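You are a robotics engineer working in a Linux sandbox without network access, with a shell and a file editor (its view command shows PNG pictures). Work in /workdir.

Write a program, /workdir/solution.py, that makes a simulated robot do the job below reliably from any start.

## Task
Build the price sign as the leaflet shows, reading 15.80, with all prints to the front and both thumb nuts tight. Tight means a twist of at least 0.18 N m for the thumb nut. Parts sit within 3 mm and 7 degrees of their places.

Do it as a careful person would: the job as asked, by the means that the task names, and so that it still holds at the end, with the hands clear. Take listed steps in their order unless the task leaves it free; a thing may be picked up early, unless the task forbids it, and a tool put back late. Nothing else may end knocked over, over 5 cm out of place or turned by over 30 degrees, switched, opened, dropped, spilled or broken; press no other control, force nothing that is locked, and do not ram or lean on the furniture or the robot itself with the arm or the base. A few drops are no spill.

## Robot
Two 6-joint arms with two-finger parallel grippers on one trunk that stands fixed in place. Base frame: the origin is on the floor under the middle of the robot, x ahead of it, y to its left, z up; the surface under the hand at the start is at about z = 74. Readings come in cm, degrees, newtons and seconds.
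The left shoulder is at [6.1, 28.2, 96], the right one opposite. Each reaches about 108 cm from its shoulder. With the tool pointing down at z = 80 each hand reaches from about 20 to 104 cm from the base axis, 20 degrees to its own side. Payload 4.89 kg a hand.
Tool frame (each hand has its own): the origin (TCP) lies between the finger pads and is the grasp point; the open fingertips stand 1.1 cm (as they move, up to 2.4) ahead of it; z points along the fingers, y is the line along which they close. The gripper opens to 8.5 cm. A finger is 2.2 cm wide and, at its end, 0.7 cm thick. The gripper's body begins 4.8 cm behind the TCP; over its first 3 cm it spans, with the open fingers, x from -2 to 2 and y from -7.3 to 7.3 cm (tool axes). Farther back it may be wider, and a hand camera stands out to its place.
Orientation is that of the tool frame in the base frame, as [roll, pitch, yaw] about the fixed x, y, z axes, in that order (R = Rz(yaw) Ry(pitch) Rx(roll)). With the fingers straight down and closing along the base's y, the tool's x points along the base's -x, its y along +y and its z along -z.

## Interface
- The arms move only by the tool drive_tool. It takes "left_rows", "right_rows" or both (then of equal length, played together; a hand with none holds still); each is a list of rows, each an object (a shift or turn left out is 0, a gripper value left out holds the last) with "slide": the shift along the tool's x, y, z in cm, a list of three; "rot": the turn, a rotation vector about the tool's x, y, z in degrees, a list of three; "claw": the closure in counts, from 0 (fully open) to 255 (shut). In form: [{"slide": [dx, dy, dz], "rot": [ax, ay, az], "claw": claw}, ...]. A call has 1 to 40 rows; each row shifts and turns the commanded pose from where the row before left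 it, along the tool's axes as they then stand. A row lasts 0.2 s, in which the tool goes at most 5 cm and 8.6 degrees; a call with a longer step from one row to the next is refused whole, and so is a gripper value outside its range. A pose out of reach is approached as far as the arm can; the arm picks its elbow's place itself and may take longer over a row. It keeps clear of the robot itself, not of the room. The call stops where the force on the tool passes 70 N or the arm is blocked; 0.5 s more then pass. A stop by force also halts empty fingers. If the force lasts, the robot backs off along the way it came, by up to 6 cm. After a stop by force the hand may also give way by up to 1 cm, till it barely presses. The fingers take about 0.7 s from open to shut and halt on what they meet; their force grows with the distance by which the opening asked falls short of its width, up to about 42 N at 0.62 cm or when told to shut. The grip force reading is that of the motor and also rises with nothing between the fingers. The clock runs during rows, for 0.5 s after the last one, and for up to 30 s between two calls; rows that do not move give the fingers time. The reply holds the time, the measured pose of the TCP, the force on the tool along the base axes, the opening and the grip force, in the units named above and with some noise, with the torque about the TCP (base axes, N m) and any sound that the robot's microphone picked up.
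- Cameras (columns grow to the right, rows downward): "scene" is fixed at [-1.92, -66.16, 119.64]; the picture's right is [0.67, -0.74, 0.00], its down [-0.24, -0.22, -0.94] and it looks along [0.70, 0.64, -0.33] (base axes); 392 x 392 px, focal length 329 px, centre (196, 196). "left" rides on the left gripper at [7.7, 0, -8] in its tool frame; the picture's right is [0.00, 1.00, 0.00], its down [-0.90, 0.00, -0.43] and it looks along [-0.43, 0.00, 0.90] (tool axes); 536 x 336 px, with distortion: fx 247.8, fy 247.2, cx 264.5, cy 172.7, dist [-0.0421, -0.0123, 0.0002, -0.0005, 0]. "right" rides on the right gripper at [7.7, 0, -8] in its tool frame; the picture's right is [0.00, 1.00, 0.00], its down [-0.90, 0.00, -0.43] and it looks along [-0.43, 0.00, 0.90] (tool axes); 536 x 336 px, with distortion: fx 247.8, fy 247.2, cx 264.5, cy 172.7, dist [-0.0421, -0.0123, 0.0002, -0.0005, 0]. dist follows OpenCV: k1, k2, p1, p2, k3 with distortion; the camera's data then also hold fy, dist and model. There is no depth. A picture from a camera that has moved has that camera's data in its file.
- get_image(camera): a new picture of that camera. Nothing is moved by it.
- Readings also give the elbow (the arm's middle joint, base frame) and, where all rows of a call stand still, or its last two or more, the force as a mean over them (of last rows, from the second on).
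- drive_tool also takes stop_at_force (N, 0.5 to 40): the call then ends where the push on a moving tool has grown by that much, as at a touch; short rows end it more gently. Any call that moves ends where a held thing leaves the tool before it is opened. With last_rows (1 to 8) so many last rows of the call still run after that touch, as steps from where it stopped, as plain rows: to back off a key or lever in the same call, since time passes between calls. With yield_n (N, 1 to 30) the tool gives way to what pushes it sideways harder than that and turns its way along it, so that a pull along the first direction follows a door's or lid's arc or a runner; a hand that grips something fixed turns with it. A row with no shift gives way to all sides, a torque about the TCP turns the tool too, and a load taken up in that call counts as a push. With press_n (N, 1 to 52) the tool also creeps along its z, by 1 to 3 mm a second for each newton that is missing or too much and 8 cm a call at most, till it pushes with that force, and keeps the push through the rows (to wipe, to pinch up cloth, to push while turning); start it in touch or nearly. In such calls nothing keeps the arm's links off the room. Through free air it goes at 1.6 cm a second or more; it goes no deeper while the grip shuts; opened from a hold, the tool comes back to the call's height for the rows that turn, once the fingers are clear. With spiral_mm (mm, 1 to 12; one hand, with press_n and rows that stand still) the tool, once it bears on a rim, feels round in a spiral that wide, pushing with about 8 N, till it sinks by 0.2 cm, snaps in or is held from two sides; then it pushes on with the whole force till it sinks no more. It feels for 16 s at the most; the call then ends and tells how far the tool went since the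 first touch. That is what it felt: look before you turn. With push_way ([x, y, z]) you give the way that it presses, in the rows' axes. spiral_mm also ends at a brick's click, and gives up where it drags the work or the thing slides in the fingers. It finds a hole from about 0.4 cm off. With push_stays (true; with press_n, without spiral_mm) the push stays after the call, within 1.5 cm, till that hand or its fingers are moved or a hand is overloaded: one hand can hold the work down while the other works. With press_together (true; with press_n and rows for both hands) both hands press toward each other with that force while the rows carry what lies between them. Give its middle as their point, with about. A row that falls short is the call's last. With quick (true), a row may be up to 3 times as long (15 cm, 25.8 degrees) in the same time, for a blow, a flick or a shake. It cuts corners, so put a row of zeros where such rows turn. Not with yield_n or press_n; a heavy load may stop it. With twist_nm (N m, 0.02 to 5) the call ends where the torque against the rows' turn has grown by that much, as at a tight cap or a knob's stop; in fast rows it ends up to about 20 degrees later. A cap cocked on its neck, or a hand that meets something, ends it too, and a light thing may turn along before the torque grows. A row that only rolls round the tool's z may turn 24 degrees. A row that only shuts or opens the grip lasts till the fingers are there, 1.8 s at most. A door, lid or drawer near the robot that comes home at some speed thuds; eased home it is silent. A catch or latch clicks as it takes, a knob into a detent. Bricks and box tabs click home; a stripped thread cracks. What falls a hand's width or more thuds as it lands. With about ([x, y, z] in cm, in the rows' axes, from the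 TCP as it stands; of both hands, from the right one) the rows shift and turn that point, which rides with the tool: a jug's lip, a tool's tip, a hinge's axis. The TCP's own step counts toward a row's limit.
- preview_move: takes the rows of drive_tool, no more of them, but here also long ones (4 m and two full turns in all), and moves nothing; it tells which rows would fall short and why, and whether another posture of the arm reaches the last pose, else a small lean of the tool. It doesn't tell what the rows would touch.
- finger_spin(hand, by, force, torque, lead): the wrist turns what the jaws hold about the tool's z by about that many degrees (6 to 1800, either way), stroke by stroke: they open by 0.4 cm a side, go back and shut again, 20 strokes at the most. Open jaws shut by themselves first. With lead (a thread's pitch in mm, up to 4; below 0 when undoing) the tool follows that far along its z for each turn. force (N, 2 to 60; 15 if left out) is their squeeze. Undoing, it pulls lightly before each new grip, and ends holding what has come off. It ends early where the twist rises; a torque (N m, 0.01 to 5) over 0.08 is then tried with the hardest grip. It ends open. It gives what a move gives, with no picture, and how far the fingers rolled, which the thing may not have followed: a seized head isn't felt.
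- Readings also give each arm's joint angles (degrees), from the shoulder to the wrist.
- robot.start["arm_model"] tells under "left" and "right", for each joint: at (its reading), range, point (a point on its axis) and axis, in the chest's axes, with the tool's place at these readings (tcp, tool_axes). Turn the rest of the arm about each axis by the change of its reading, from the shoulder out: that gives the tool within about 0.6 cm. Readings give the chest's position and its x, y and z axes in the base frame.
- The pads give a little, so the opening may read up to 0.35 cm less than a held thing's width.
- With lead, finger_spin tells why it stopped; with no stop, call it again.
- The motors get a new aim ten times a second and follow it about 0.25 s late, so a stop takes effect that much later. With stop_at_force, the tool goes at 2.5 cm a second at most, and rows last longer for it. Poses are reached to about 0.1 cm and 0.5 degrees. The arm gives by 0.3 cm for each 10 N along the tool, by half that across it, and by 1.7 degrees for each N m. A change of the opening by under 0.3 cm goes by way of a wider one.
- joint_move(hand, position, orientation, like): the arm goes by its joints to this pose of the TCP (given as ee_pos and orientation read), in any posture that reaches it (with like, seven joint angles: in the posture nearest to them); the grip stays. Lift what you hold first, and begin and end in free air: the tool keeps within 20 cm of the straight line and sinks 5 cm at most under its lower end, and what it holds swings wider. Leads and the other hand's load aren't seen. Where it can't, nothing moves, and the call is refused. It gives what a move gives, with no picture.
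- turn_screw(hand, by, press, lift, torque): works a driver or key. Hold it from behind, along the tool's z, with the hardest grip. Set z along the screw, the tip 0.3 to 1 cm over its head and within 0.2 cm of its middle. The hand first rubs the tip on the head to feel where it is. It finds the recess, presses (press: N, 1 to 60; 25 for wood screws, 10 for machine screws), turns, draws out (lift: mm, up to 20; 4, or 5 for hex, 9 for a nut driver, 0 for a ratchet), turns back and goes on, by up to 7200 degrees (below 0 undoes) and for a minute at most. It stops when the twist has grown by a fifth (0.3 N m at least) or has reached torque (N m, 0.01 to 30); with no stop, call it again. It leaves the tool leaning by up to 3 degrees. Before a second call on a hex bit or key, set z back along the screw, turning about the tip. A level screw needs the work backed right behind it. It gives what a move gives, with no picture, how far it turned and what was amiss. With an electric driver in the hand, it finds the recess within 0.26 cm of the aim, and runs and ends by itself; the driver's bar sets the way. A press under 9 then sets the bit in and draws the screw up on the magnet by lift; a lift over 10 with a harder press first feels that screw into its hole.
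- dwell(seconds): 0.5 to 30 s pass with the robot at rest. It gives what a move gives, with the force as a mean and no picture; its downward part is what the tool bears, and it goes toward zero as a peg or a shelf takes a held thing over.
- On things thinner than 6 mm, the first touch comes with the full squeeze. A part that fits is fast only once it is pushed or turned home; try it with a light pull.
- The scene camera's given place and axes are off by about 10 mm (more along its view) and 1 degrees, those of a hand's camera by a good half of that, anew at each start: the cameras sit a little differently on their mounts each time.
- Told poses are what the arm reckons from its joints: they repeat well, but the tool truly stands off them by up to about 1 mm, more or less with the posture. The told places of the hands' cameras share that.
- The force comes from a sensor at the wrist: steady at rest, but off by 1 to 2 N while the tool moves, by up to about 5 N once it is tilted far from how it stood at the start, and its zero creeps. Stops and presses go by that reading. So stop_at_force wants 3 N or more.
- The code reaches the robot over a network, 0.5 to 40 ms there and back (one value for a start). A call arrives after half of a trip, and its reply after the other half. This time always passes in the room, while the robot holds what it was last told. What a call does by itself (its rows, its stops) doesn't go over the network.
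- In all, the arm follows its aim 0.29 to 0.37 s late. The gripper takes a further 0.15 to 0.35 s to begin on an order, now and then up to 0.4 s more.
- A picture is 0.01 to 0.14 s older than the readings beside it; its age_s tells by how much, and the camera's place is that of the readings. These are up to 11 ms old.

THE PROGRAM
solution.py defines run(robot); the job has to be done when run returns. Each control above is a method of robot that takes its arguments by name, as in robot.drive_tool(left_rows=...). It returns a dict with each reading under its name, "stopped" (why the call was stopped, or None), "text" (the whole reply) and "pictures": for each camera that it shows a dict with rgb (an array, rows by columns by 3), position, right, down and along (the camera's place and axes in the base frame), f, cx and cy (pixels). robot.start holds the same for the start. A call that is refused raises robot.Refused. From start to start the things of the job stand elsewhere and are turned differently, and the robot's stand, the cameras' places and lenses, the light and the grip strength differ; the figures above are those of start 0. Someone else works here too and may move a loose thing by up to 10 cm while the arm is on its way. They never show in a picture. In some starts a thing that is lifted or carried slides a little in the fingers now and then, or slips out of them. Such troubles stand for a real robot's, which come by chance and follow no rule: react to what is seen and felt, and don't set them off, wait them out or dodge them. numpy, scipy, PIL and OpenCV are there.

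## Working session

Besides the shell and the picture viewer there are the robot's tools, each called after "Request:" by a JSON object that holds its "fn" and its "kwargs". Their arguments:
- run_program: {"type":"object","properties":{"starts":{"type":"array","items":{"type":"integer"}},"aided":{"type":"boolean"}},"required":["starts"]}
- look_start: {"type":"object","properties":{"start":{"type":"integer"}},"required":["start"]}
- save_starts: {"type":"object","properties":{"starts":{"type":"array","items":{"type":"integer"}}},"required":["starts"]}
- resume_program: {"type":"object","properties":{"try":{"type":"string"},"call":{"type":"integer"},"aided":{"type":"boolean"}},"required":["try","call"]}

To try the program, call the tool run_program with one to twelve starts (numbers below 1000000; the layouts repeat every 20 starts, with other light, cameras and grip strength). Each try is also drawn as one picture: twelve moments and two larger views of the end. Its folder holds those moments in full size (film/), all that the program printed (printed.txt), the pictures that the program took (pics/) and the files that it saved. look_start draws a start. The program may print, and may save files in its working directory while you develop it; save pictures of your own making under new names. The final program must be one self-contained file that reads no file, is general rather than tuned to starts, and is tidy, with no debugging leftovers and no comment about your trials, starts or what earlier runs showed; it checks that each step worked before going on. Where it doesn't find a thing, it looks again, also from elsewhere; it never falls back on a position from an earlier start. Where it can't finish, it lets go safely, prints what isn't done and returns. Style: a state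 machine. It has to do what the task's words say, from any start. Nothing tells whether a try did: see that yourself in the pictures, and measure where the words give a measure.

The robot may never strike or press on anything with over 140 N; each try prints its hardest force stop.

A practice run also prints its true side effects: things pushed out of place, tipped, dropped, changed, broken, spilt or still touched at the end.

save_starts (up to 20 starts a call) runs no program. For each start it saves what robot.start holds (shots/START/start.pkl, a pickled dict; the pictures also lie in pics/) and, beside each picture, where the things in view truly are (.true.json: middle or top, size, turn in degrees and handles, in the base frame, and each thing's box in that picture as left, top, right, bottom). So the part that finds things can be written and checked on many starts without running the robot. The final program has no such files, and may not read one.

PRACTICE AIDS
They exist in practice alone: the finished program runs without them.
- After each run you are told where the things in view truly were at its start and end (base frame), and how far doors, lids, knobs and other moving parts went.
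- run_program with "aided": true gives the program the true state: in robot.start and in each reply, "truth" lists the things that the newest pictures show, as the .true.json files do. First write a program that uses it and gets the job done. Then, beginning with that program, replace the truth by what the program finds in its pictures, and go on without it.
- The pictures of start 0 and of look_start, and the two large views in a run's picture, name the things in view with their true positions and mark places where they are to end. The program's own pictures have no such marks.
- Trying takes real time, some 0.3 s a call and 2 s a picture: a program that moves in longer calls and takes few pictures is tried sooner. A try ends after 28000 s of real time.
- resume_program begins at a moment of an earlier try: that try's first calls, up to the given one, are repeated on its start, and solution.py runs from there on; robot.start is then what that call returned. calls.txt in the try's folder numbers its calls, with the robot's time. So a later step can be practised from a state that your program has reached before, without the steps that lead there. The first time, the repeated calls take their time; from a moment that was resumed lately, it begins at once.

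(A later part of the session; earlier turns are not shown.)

Request:
{"fn": "run_program", "kwargs": {"starts": [100,101,102,103,104,105,108,111], "aided": true}}

```text
start 100: the program ran to its end; ended at 447 s after 245 calls; force stops 0; side effects: none; picture: runs/024_start100/film.png
truly, at the start (base frame, cm): sign base middle [70.8, -1.8, 76.2], turned -88.0 degrees; number one tile middle [55.7, 26.4, 78.3], turned -75.0 degrees; number five tile middle [73.9, 18.9, 78.3], turned -91.0 degrees; decimal point tile middle [57.5, 20.0, 78.3], turned -75.0 degrees; number eight tile middle [74.4, 38.6, 78.3], turned -91.0 degrees; number zero tile middle [54.0, 32.8, 78.3], turned -75.0 degrees; unit tile middle [74.3, 32.0, 78.3], turned -91.0 degrees; grooved post middle [65.4, -35.3, 84.0], turned -103.0 degrees; grooved post middle [63.9, -42.2, 84.0], turned 77.0 degrees; middle bar middle [54.1, -4.4, 74.7], turned 111.0 degrees; name board middle [84.3, -31.1, 78.4], turned -87.0 degrees; top rail middle [80.1, 5.6, 75.3], turned -88.0 degrees; offer star middle [86.4, 24.2, 79.2], turned -97.0 degrees; thumb nut middle [54.8, -20.9, 74.8], turned -142.0 degrees; thumb nut middle [76.8, -21.3, 74.8], turned -175.0 degrees; number six tile middle [52.2, 39.1, 78.3], turned -75.0 degrees
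truly, at the end (base frame, cm): sign base middle [70.8, -1.8, 76.2], turned -88.0 degrees; number one tile middle [70.7, 8.1, 79.1], turned -88.0 degrees; number five tile middle [73.9, 18.9, 78.3], turned -91.0 degrees; decimal point tile middle [31.2, 19.9, 74.4], turned 111.0 degrees; number eight tile middle [72.7, 20.6, 79.5], turned -92.0 degrees; number zero tile middle [54.0, 32.8, 78.3], turned -75.0 degrees; unit tile middle [74.3, 32.0, 78.3], turned -91.0 degrees; grooved post middle [59.2, -0.7, 75.0], turned -32.0 degrees; grooved post middle [63.9, -42.2, 84.0], turned 77.0 degrees; middle bar middle [67.7, -2.2, 76.3], turned 94.0 degrees; name board middle [77.0, -6.9, 76.3], turned -89.0 degrees; top rail middle [80.1, 5.6, 75.3], turned -88.0 degrees; offer star middle [81.6, 24.8, 75.4], turned -89.0 degrees; thumb nut middle [54.8, -20.9, 74.8], turned -142.0 degrees; thumb nut middle [70.1, 11.8, 79.0], turned -156.0 degrees; number six tile middle [52.2, 39.1, 78.3], turned -75.0 degrees
HEARD 55 carry 8 ['heard: thud']
DROP 8 [72.38 14.63 86.96] [72.7, 20.6, 79.5] -92.0 0 [76.0, 83.0]
HEARD 80 carry 1 ['heard: thud']
DROP 1 [70.33  8.07 86.35] [70.3, 8.6, 79.7] -88.0 11 [76.0, 83.5]
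HEARD 107 carry board ['heard: thud']
DROP board [74.48 -9.9  93.2 ] [77.0, -6.9, 76.3] -89.0 90 [75.5, 77.1]
HEARD 133 carry . ['heard: thud']
DROP . [70.74  0.83 86.97] [70.8, 3.6, 77.3] -84.0 86 [76.6, 78.0]
HEARD 158 carry bar ['heard: thud, thud']
DROP bar [70.76 -1.79 97.8 ] [67.7, -2.2, 76.3] 94.0 0 [75.6, 77.0]
DROP post [70.18 11.47 87.98] [59.2, -0.7, 75.0] -32.0 90 [74.0, 76.0]
DROP star [83.37 19.02 84.2 ] [81.6, 24.8, 75.4] -89.0 106 [73.9, 77.0]
HEARD 234 carry nut ['heard: thud']
DROP nut [70.29 11.37 97.87] [70.1, 11.8, 79.0] -156.0 79 [77.6, 80.5]
step 11 calls 245 pictures 82 real 311 own 25 clock 447.1

start 101: the program ran to its end; ended at 466 s after 266 calls; force stops 0; side effects: ps post0 was dropped, not set down; ps rail was dropped, not set down; ps bar was dropped, not set down; ps post1 was dropped, not set down; picture: runs/024_start101/film.png
truly, at the start (base frame, cm): sign base middle [64.1, -3.5, 76.2], turned -92.0 degrees; number one tile middle [45.8, 21.0, 78.3], turned -106.0 degrees; number five tile middle [64.2, 25.4, 78.3], turned -106.0 degrees; decimal point tile middle [44.0, 14.6, 78.3], turned -106.0 degrees; number eight tile middle [69.5, 44.5, 78.3], turned -106.0 degrees; number zero tile middle [47.6, 27.3, 78.3], turned -106.0 degrees; unit tile middle [67.8, 38.1, 78.3], turned -106.0 degrees; grooved post middle [54.9, -35.1, 84.0], turned -79.0 degrees; grooved post middle [56.3, -42.0, 84.0], turned 101.0 degrees; middle bar middle [49.5, -3.8, 74.7], turned 104.0 degrees; name board middle [69.7, -34.5, 78.4], turned -99.0 degrees; top rail middle [77.2, 6.2, 75.3], turned 111.0 degrees; offer star middle [80.4, 32.4, 79.2], turned -60.0 degrees; thumb nut middle [50.8, -21.9, 74.8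], turned -37.0 degrees; thumb nut middle [60.8, -26.9, 74.8], turned -116.0 degrees; number three tile middle [66.0, 31.8, 78.3], turned -106.0 degrees
truly, at the end (base frame, cm): sign base middle [64.1, -3.5, 76.2], turned -92.0 degrees; number one tile middle [45.8, 21.0, 78.3], turned -106.0 degrees; number five tile middle [64.2, 25.4, 78.3], turned -106.0 degrees; decimal point tile middle [44.0, 14.6, 78.3], turned -106.0 degrees; number eight tile middle [69.5, 44.5, 78.3], turned -106.0 degrees; number zero tile middle [47.6, 27.3, 78.3], turned -106.0 degrees; unit tile middle [69.5, 23.0, 74.4], turned -105.0 degrees; grooved post middle [46.5, -7.7, 75.0], turned -84.0 degrees; grooved post middle [62.5, -21.6, 83.2], turned 90.0 degrees; middle bar middle [60.9, -3.6, 76.3], turned 92.0 degrees; name board middle [66.1, -15.3, 79.2], turned -95.0 degrees; top rail middle [64.1, -3.5, 79.7], turned 88.0 degrees; offer star middle [67.1, 17.0, 74.2], turned -85.0 degrees; thumb nut middle [50.8, -21.9, 74.8], turned -37.0 degrees; thumb nut middle [60.8, -26.9, 74.8], turned -116.0 degrees; number six tile middle [49.4, 33.7, 78.3], turned -106.0 degrees
HEARD 54 carry bar ['heard: thud']
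DROP bar [64.09 -3.57 97.69] [60.9, -3.6, 76.3] 92.0 0 [75.6, 77.0]
HEARD 81 carry unit ['heard: thud']
DROP unit [65.87 14.27 86.81] [69.5, 23.0, 74.4] -105.0 90 [74.0, 74.8]
HEARD 107 carry board ['heard: thud']
DROP board [65.19 -9.11 94.56] [66.1, -15.3, 79.2] -95.0 0 [75.6, 82.8]
HEARD 132 carry post ['heard: thud']
DROP post [61.11 -6.3  87.67] [46.5, -7.7, 75.0] -84.0 90 [74.0, 76.0]
HEARD 158 carry star ['heard: thud']
DROP star [71.53 13.11 89.96] [69.9, 18.6, 75.2] -77.0 104 [73.8, 76.7]
HEARD 182 carry rail ['heard: thud']
DROP rail [64.14 -3.38 97.7 ] [64.1, -3.5, 79.7] 88.0 0 [78.4, 81.0]
HEARD 207 carry post ['heard: thud']
DROP post [ 63.71 -16.83  87.8 ] [46.5, -7.7, 75.0] -84.0 90 [74.0, 76.0]
approach: the left hand has no free way to the 8
approach: the left hand has no free way to the 8
approach: the left hand has no free way to the 8
approach: the left hand has no free way to the 8
approach: the left hand has no free way to the 8
approach: the left hand has no free way to the 8
approach: the left hand has no free way to the 8
approach: the left hand has no free way to the 8
approach: the left hand has no free way to the 8
step 3 calls 266 pictures 85 real 323 own 27 clock 465.9

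start 102: the program ran to its end; ended at 438 s after 249 calls; force stops 0; side effects: none; picture: runs/024_start102/film.png
truly, at the start (base frame, cm): sign base middle [59.4, -0.4, 76.2], turned -97.0 degrees; number one tile middle [57.3, 32.7, 78.3], turned -90.0 degrees; number five tile middle [64.9, 22.3, 78.3], turned -90.0 degrees; decimal point tile middle [57.2, 26.1, 78.3], turned -90.0 degrees; number eight tile middle [64.8, 42.1, 78.3], turned -90.0 degrees; number zero tile middle [57.3, 39.3, 78.3], turned -90.0 degrees; unit tile middle [64.9, 35.5, 78.3], turned -90.0 degrees; grooved post middle [57.4, -31.6, 84.0], turned -98.0 degrees; grooved post middle [56.5, -38.5, 84.0], turned 82.0 degrees; middle bar middle [47.1, -15.3, 74.7], turned -101.0 degrees; name board middle [80.7, -29.1, 78.4], turned -100.0 degrees; top rail middle [71.1, 0.4, 75.3], turned -94.0 degrees; offer star middle [83.0, 18.0, 79.2], turned -95.0 degrees; thumb nut middle [61.6, -22.4, 74.8], turned 124.0 degrees; thumb nut middle [78.9, -12.1, 74.8], turned 10.0 degrees; number three tile middle [64.9, 28.9, 78.3], turned -90.0 degrees
truly, at the end (base frame, cm): sign base middle [59.4, -0.4, 76.2], turned -97.0 degrees; number one tile middle [57.3, 32.7, 78.3], turned -90.0 degrees; number five tile middle [64.9, 22.3, 78.3], turned -90.0 degrees; decimal point tile middle [59.8, 4.8, 77.6], turned -7.0 degrees; number eight tile middle [64.8, 41.7, 78.3], turned -90.0 degrees; number zero tile middle [57.3, 39.3, 78.3], turned -90.0 degrees; unit tile middle [61.4, 20.7, 75.6], turned 0.0 degrees; grooved post middle [75.0, 0.1, 75.0], turned 21.0 degrees; grooved post middle [57.4, -23.6, 83.2], turned 90.0 degrees; middle bar middle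 [47.1, -15.3, 74.7], turned -101.0 degrees; name board middle [80.7, -29.1, 78.4], turned -100.0 degrees; top rail middle [67.8, -0.4, 75.2], turned -96.0 degrees; offer star middle [76.4, 17.3, 74.2], turned -95.0 degrees; thumb nut middle [61.6, -22.4, 74.8], turned 124.0 degrees; thumb nut middle [85.4, -6.7, 74.8], turned -65.0 degrees; number six tile middle [57.3, 45.9, 78.3], turned -90.0 degrees
HEARD 56 carry . ['heard: thud']
DROP . [59.87  2.11 86.29] [59.9, 4.8, 77.6] -8.0 90 [76.8, 78.4]
HEARD 80 carry rail ['heard: thud']
DROP rail [61.09 -0.34 95.13] [67.8, -0.4, 75.2] -96.0 90 [74.0, 76.4]
DROP 8 [64.42 38.89 86.86] [64.8, 41.7, 78.3] -90.0 0 [74.8, 81.8]
DROP post [60.92 12.72 86.39] [75.1, 0.1, 75.0] 21.0 90 [74.0, 76.0]
HEARD 156 carry post ['heard: thud']
DROP post [ 57.83 -16.68  85.75] [75.1, 0.1, 75.0] 21.0 90 [74.0, 76.0]
HEARD 182 carry star ['heard: thud']
DROP star [76.06 12.44 85.98] [76.4, 17.3, 74.2] -95.0 90 [74.0, 74.4]
DROP nut [75.62 -7.57 83.24] [85.4, -6.7, 74.8] -65.0 180 [74.0, 75.6]
DROP unit [61.04  9.74 86.83] [61.4, 20.7, 75.6] 0.0 90 [74.0, 77.1]
step 5 calls 249 pictures 84 real 305 own 24 clock 437.9

start 103: the program ran to its end; ended at 229 s after 142 calls; force stops 0; side effects: none; picture: runs/024_start103/film.png
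truly, at the start (base frame, cm): sign base middle [59.7, 0.3, 76.2], turned -91.0 degrees; number one tile middle [45.1, 28.6, 78.3], turned -91.0 degrees; number five tile middle [63.3, 24.3, 78.3], turned -85.0 degrees; decimal point tile middle [45.0, 22.0, 78.3], turned -91.0 degrees; number eight tile middle [61.7, 44.0, 78.3], turned -85.0 degrees; number zero tile middle [45.3, 35.2, 78.3], turned -91.0 degrees; unit tile middle [62.3, 37.5, 78.3], turned -85.0 degrees; grooved post middle [51.5, -34.4, 84.0], turned -102.0 degrees; grooved post middle [50.1, -41.3, 84.0], turned 78.0 degrees; middle bar middle [42.0, -15.7, 74.7], turned 43.0 degrees; name board middle [76.2, -34.2, 78.4], turned -101.0 degrees; top rail middle [76.4, 2.2, 75.3], turned 70.0 degrees; offer star middle [86.8, 24.9, 79.2], turned -105.0 degrees; thumb nut middle [58.8, -24.6, 74.8], turned -100.0 degrees; thumb nut middle [65.0, -22.8, 74.8], turned -45.0 degrees; number three tile middle [62.8, 30.9, 78.3], turned -85.0 degrees
truly, at the end (base frame, cm): sign base middle [59.7, 0.3, 76.2], turned -91.0 degrees; number one tile middle [45.1, 28.6, 78.3], turned -91.0 degrees; number five tile middle [63.3, 24.3, 78.3], turned -85.0 degrees; decimal point tile middle [45.0, 22.0, 78.3], turned -91.0 degrees; number eight tile middle [61.7, 44.0, 78.3], turned -85.0 degrees; number zero tile middle [45.3, 35.2, 78.3], turned -91.0 degrees; unit tile middle [62.3, 37.5, 78.3], turned -85.0 degrees; grooved post middle [54.2, -27.5, 83.2], turned -39.0 degrees; grooved post middle [50.1, -41.3, 84.0], turned 78.0 degrees; middle bar middle [50.7, -3.4, 74.7], turned 82.0 degrees; name board middle [76.2, -34.2, 78.4], turned -101.0 degrees; top rail middle [76.4, 2.2, 75.3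], turned 70.0 degrees; offer star middle [86.8, 24.9, 79.2], turned -105.0 degrees; thumb nut middle [58.8, -24.6, 74.8], turned -100.0 degrees; thumb nut middle [65.0, -22.8, 74.8], turned -45.0 degrees; name board holder middle [76.2, -34.2, 75.0], turned -101.0 degrees
HEARD 55 carry bar ['heard: thud']
DROP bar [57.72 -1.54 95.75] [50.7, -3.4, 74.7] 82.0 180 [74.0, 75.4]
HEARD 79 carry post ['heard: thud']
DROP post [ 54.81 -25.57  83.65] [54.2, -27.5, 83.2] -39.0 0 [74.0, 92.4]
approach: the right hand has no free way to the nut
approach: the right hand has no free way to the nut
find: the nut is not where it was
find: the nut is not where it was
find: the nut is not where it was
find: the nut is not where it was
find: the nut is not where it was
find: the nut is not where it was
find: the nut is not where it was
CRASH finish nut TypeError: unsupported operand type(s) for -: 'NoneType' and 'float'
step 12 calls 142 pictures 57 real 185 own 22 clock 228.7

start 104: the program ran to its end; ended at 374 s after 214 calls; force stops 0; side effects: none; picture: runs/024_start104/film.png
truly, at the start (base frame, cm): sign base middle [46.3, -9.8, 76.2], turned 110.0 degrees; number one tile middle [65.4, 31.9, 78.3], turned -71.0 degrees; number five tile middle [80.2, 23.6, 78.3], turned -75.0 degrees; decimal point tile middle [67.5, 25.6, 78.3], turned -71.0 degrees; number eight tile middle [75.2, 42.8, 78.3], turned -75.0 degrees; number zero tile middle [63.3, 38.2, 78.3], turned -71.0 degrees; unit tile middle [77.0, 36.4, 78.3], turned -75.0 degrees; grooved post middle [70.6, -34.3, 84.0], turned -117.0 degrees; grooved post middle [67.4, -40.5, 84.0], turned 63.0 degrees; middle bar middle [61.7, 12.3, 74.7], turned 167.0 degrees; name board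 middle [90.1, -29.9, 78.4], turned -83.0 degrees; top rail middle [79.2, 2.5, 75.3], turned -167.0 degrees; offer star middle [88.4, 26.9, 79.2], turned -76.0 degrees; thumb nut middle [69.9, -7.8, 74.8], turned -25.0 degrees; thumb nut middle [71.3, -14.4, 74.8], turned -53.0 degrees; number six tile middle [61.1, 44.4, 78.3], turned -71.0 degrees
truly, at the end (base frame, cm): sign base middle [46.3, -9.8, 76.2], turned 110.0 degrees; number one tile middle [59.7, 18.1, 74.4], turned 4.0 degrees; number five tile middle [80.0, 23.6, 78.3], turned -75.0 degrees; decimal point tile middle [67.5, 25.7, 78.3], turned -71.0 degrees; number eight tile middle [72.6, 38.4, 77.5], turned -86.0 degrees; number zero tile middle [63.3, 38.2, 78.3], turned -71.0 degrees; unit tile middle [77.0, 36.4, 78.3], turned -75.0 degrees; grooved post middle [70.6, -34.3, 84.0], turned -117.0 degrees; grooved post middle [67.4, -40.5, 84.0], turned 63.0 degrees; middle bar middle [61.7, 12.3, 74.7], turned 167.0 degrees; name board middle [73.0, -19.3, 74.2], turned -5.0 degrees; top rail middle [79.2, 2.5, 75.3], turned -167.0 degrees; offer star middle [83.5, 23.8, 77.3], turned -69.0 degrees; thumb nut middle [41.7, 2.8, 78.7], turned 88.0 degrees; thumb nut middle [71.2, -12.0, 75.0], turned -50.0 degrees
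HEARD 54 carry nut ['heard: thud']
DROP nut [41.9   2.7  97.71] [41.7, 2.8, 78.7] 88.0 5 [77.7, 79.6]
HEARD 79 carry 8 ['heard: thud']
DROP 8 [70.   33.4  86.82] [72.6, 38.4, 77.5] -86.0 0 [74.0, 81.0]
EVENT 103 grasp 1 lifted: 1 held err -1.33 -0.14 0.03 yaw 0.4 tilt 0 [77.8, 84.8] open 0.82
HEARD 104 carry 1 ['heard: thud']
DROP 1 [62.37 19.88 86.79] [59.7, 18.1, 74.4] 4.0 90 [74.0, 74.9]
HEARD 130 carry board ['heard: thud']
DROP board [ 69.12 -20.24  88.97] [73.0, -19.3, 74.2] -5.0 90 [74.0, 74.4]
EVENT 148 approach star above: nut  err -0.16 2.39 0.20 yaw 0.0 tilt 42 [73.3, 76.8] open 2.81
HEARD 156 carry star ['heard: thud']
DROP star [80.7  20.32 86.35] [83.5, 23.8, 77.3] -69.0 44 [73.9, 80.6]
approach: the left hand has no free way to the unit
approach: the left hand has no free way to the unit
approach: the left hand has no free way to the unit
approach: the left hand has no free way to the unit
approach: the left hand has no free way to the unit
approach: the left hand has no free way to the unit
approach: the left hand has no free way to the unit
approach: the left hand has no free way to the unit
approach: the left hand has no free way to the unit
step 5 calls 214 pictures 69 real 257 own 21 clock 373.6

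start 105: the program ran to its end; ended at 357 s after 230 calls; force stops 0; side effects: none; picture: runs/024_start105/film.png
truly, at the start (base frame, cm): sign base middle [67.5, -1.2, 76.2], turned -83.0 degrees; number one tile middle [51.9, 30.0, 78.3], turned -59.0 degrees; number five tile middle [66.8, 21.9, 78.3], turned -98.0 degrees; decimal point tile middle [55.3, 24.3, 78.3], turned -59.0 degrees; number eight tile middle [69.4, 41.5, 78.3], turned -98.0 degrees; number zero tile middle [48.6, 35.7, 78.3], turned -59.0 degrees; unit tile middle [68.5, 35.0, 78.3], turned -98.0 degrees; grooved post middle [67.2, -37.9, 84.0], turned -114.0 degrees; grooved post middle [64.3, -44.3, 84.0], turned 66.0 degrees; middle bar middle [44.8, 0.2, 74.7], turned -165.0 degrees; name board middle [82.2, -34.0, 78.4], turned -97.0 degrees; top rail middle [79.0, -1.1, 75.3], turned 82.0 degrees; offer star middle [80.4, 27.4, 79.2], turned -124.0 degrees; thumb nut middle [54.7, -16.7, 74.8], turned -156.0 degrees; thumb nut middle [61.2, -24.7, 74.8], turned -103.0 degrees; number six tile middle [45.2, 41.3, 78.3], turned -59.0 degrees
truly, at the end (base frame, cm): sign base middle [67.5, -1.2, 76.2], turned -83.0 degrees; number one tile middle [51.9, 30.0, 78.3], turned -59.0 degrees; number five tile middle [66.8, 21.9, 78.3], turned -98.0 degrees; decimal point tile middle [55.3, 24.3, 78.3], turned -59.0 degrees; number eight tile middle [69.4, 41.5, 78.3], turned -98.0 degrees; number zero tile middle [48.6, 35.7, 78.3], turned -59.0 degrees; unit tile middle [68.5, 35.0, 78.3], turned -98.0 degrees; grooved post middle [66.9, -27.2, 83.2], turned -102.0 degrees; grooved post middle [64.3, -44.3, 84.0], turned 66.0 degrees; middle bar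 middle [44.8, 0.2, 74.7], turned -165.0 degrees; name board middle [82.2, -34.0, 78.4], turned -97.0 degrees; top rail middle [79.0, -1.1, 75.3], turned 82.0 degrees; offer star middle [80.4, 27.4, 79.2], turned -124.0 degrees; thumb nut middle [54.7, -16.7, 74.8], turned -156.0 degrees; thumb nut middle [61.2, -24.7, 74.8], turned -103.0 degrees; number six tile middle [45.2, 41.3, 78.3], turned -59.0 degrees
DROP post [ 66.79 -21.27  83.36] [66.9, -27.2, 83.2] -102.0 0 [74.0, 92.4]
find: the nut is not where it was
search: the nut was not found
search: the nut was not found
search: the nut was not found
search: the nut was not found
search: the nut was not found
search: the nut was not found
search: the nut was not found
search: the nut was not found
step 12 calls 230 pictures 93 real 253 own 16 clock 356.6

start 108: the program ran to its end; ended at 366 s after 206 calls; force stops 0; side effects: none; picture: runs/024_start108/film.png
truly, at the start (base frame, cm): sign base middle [65.4, -0.1, 76.2], turned -92.0 degrees; number one tile middle [53.4, 28.2, 78.3], turned -99.0 degrees; number five tile middle [68.4, 23.6, 78.3], turned -89.0 degrees; decimal point tile middle [52.3, 21.7, 78.3], turned -99.0 degrees; number eight tile middle [67.9, 43.4, 78.3], turned -89.0 degrees; number zero tile middle [54.5, 34.7, 78.3], turned -99.0 degrees; unit tile middle [68.1, 36.8, 78.3], turned -89.0 degrees; grooved post middle [58.4, -30.0, 84.0], turned -102.0 degrees; grooved post middle [57.0, -36.9, 84.0], turned 78.0 degrees; middle bar middle [44.8, -1.4, 74.7], turned 27.0 degrees; name board middle [69.7, -33.6, 78.4], turned -77.0 degrees; top rail middle [77.6, -2.3, 75.3], turned 86.0 degrees; offer star middle [83.0, 29.4, 79.2], turned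 -55.0 degrees; thumb nut middle [53.5, -21.7, 74.8], turned -22.0 degrees; thumb nut middle [60.7, -20.9, 74.8], turned 38.0 degrees; number six tile middle [55.6, 41.2, 78.3], turned -99.0 degrees
truly, at the end (base frame, cm): sign base middle [65.4, -0.1, 76.2], turned -92.0 degrees; number one tile middle [53.4, 28.2, 78.3], turned -99.0 degrees; number five tile middle [68.4, 23.6, 78.3], turned -89.0 degrees; decimal point tile middle [62.0, 7.6, 79.1], turned -86.0 degrees; number eight tile middle [65.9, 49.1, 77.5], turned 100.0 degrees; number zero tile middle [54.5, 34.7, 78.3], turned -99.0 degrees; unit tile middle [68.1, 36.8, 78.3], turned -89.0 degrees; grooved post middle [59.2, -25.5, 83.2], turned -100.0 degrees; grooved post middle [57.0, -36.9, 84.0], turned 78.0 degrees; middle bar middle [44.8, -1.4, 74.7], turned 27.0 degrees; name board middle [69.7, -33.6, 78.4], turned -77.0 degrees; top rail middle [77.6, -2.3, 75.3], turned 86.0 degrees; offer star middle [83.0, 29.4, 79.2], turned -55.0 degrees; thumb nut middle [53.5, -21.7, 74.8], turned -22.0 degrees; thumb nut middle [84.3, -45.2, 75.2], turned -68.0 degrees; number six tile middle [55.6, 41.2, 78.3], turned -99.0 degrees
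HEARD 55 carry nut ['heard: thud']
DROP nut [ 65.19 -13.39  97.76] [84.3, -45.2, 75.2] -68.0 90 [73.5, 76.9]
EVENT 78 grasp post lifted: post held err -0.03 0.03 -2.15 yaw -0.5 tilt 0 [76.7, 95.1] open 1.98
DROP post [ 60.13 -20.01  82.82] [59.2, -25.5, 83.2] -100.0 0 [74.0, 92.4]
DROP 8 [68.   43.39 86.73] [65.9, 49.1, 77.5] 100.0 180 [74.0, 81.0]
DROP . [65.37  2.58 86.12] [62.0, 7.6, 79.1] -86.0 0 [75.6, 82.6]
find: the board rack is not where it was
approach: the right hand has no free way to the board
approach: the right hand has no free way to the board
find: the board rack is not where it was
find: the board rack is not where it was
find: the board rack is not where it was
approach: the right hand has no free way to the board
find: the board rack is not where it was
find: the board rack is not where it was
step 9 calls 206 pictures 77 real 269 own 33 clock 366.0

start 111: the program ran to its end; ended at 361 s after 197 calls; force stops 0; side effects: none; picture: runs/024_start111/film.png
truly, at the start (base frame, cm): sign base middle [71.0, -3.0, 76.2], turned -88.0 degrees; number one tile middle [57.8, 28.3, 78.3], turned -80.0 degrees; number five tile middle [68.4, 23.4, 78.3], turned -84.0 degrees; decimal point tile middle [58.9, 21.8, 78.3], turned -80.0 degrees; number eight tile middle [66.2, 43.1, 78.3], turned -84.0 degrees; number zero tile middle [56.7, 34.8, 78.3], turned -80.0 degrees; unit tile middle [67.0, 36.5, 78.3], turned -84.0 degrees; grooved post middle [60.2, -36.4, 84.0], turned -67.0 degrees; grooved post middle [62.9, -42.8, 84.0], turned 113.0 degrees; middle bar middle [46.1, -1.1, 74.7], turned 36.0 degrees; name board middle [75.1, -36.3, 78.4], turned -78.0 degrees; top rail middle [80.0, 0.3, 75.3], turned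 -91.0 degrees; offer star middle [86.9, 20.7, 79.2], turned -78.0 degrees; thumb nut middle [60.1, -14.5, 74.8], turned -113.0 degrees; thumb nut middle [61.4, -27.1, 74.8], turned 170.0 degrees; number six tile middle [55.5, 41.3, 78.3], turned -80.0 degrees
truly, at the end (base frame, cm): sign base middle [71.0, -3.0, 76.2], turned -88.0 degrees; number one tile middle [57.7, 28.8, 78.3], turned -80.0 degrees; number five tile middle [68.4, 23.2, 78.3], turned -84.0 degrees; decimal point tile middle [58.9, 21.8, 78.3], turned -80.0 degrees; number eight tile middle [71.2, -3.6, 79.1], turned -88.0 degrees; number zero tile middle [56.7, 34.8, 78.3], turned -80.0 degrees; unit tile middle [62.3, 32.0, 74.4], turned -169.0 degrees; grooved post middle [60.2, -36.4, 84.0], turned -67.0 degrees; grooved post middle [62.9, -42.8, 84.0], turned 113.0 degrees; middle bar middle [46.1, -1.1, 74.7], turned 36.0 degrees; name board middle [75.1, -36.3, 78.4], turned -78.0 degrees; top rail middle [80.0, 0.3, 75.3], turned -91.0 degrees; offer star middle [86.9, 20.7, 79.2], turned -78.0 degrees; thumb nut middle [71.4, -16.4, 79.1], turned 19.0 degrees; thumb nut middle [61.4, -27.1, 74.8], turned 170.0 degrees; number six tile middle [55.5, 41.3, 78.3], turned -80.0 degrees
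HEARD 55 carry unit ['heard: thud']
DROP unit [68.41 20.24 86.9 ] [62.3, 32.0, 74.4] -169.0 90 [74.0, 74.8]
HEARD 82 carry 8 ['heard: thud']
DROP 8 [70.95 -3.73 86.52] [71.2, -3.6, 79.1] -88.0 5 [75.6, 82.6]
DROP 1 [57.97 28.28 86.89] [57.7, 28.8, 78.3] -80.0 0 [74.8, 81.8]
HEARD 134 carry nut ['heard: thud']
DROP nut [ 71.48 -16.51  97.74] [71.4, -16.4, 79.1] 19.0 152 [77.5, 80.6]
approach: the left hand has no free way to the .
approach: the left hand has no free way to the .
approach: the right hand has no free way to the .
approach: the right hand has no free way to the .
approach: the left hand has no free way to the .
approach: the left hand has no free way to the .
approach: the right hand has no free way to the .
approach: the right hand has no free way to the .
approach: the left hand has no free way to the .
step 2 calls 197 pictures 61 real 248 own 21 clock 360.7
```

```bash
cd /workdir; ls; ls src tools; wc -l src/*.py; cat build.sh
```

```text
build.sh
drops.py
lib0.py
pics
runs
shots
solution.py
src
start0
tools
v
x1.py
src:
a_geom.py
b_vision.py
c_fit.py
d_parts.py
e_arm.py
f_map.py
g_scene.py
m_job.py
z_dev.py

tools:
calls.py
dev.py
lint.py
mont.py
sub.py
summ.py
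t1.py
t10.py
t11.py
t12.py
t13.py
t14.py
t15.py
t16.py
t17.py
t18.py
t19.py
t2.py
t20.py
t21.py
t22.py
t23.py
t24.py
t25.py
t26.py
t27.py
t28.py
t29.py
t3.py
t30.py
t4.py
t5.py
t6.py
t7.py
t8.py
t9.py
truth.py
   71 src/a_geom.py
  179 src/b_vision.py
  197 src/c_fit.py
   94 src/d_parts.py
  310 src/e_arm.py
  118 src/f_map.py
  265 src/g_scene.py
  534 src/m_job.py
  157 src/z_dev.py
 1925 total
#!/bin/bash
# build.sh [resume-state] [stop-expression] [extra file]
cd /workdir
{ cat src/[a-w]_*.py; cat src/z_dev.py; [ -n "$3" ] && cat $3
echo "RESUME = '$1'"; echo "STOP = lambda job: ${2:-False}"; echo "DUMP = ('choose', 'carry', 'insert', 'recover', 'verify', 'tighten', 'put_back', 'search', 'inventory', 'grasp')"; } > solution.py
python tools/lint.py solution.py; python -c "import ast;ast.parse(open('solution.py').read())"
```

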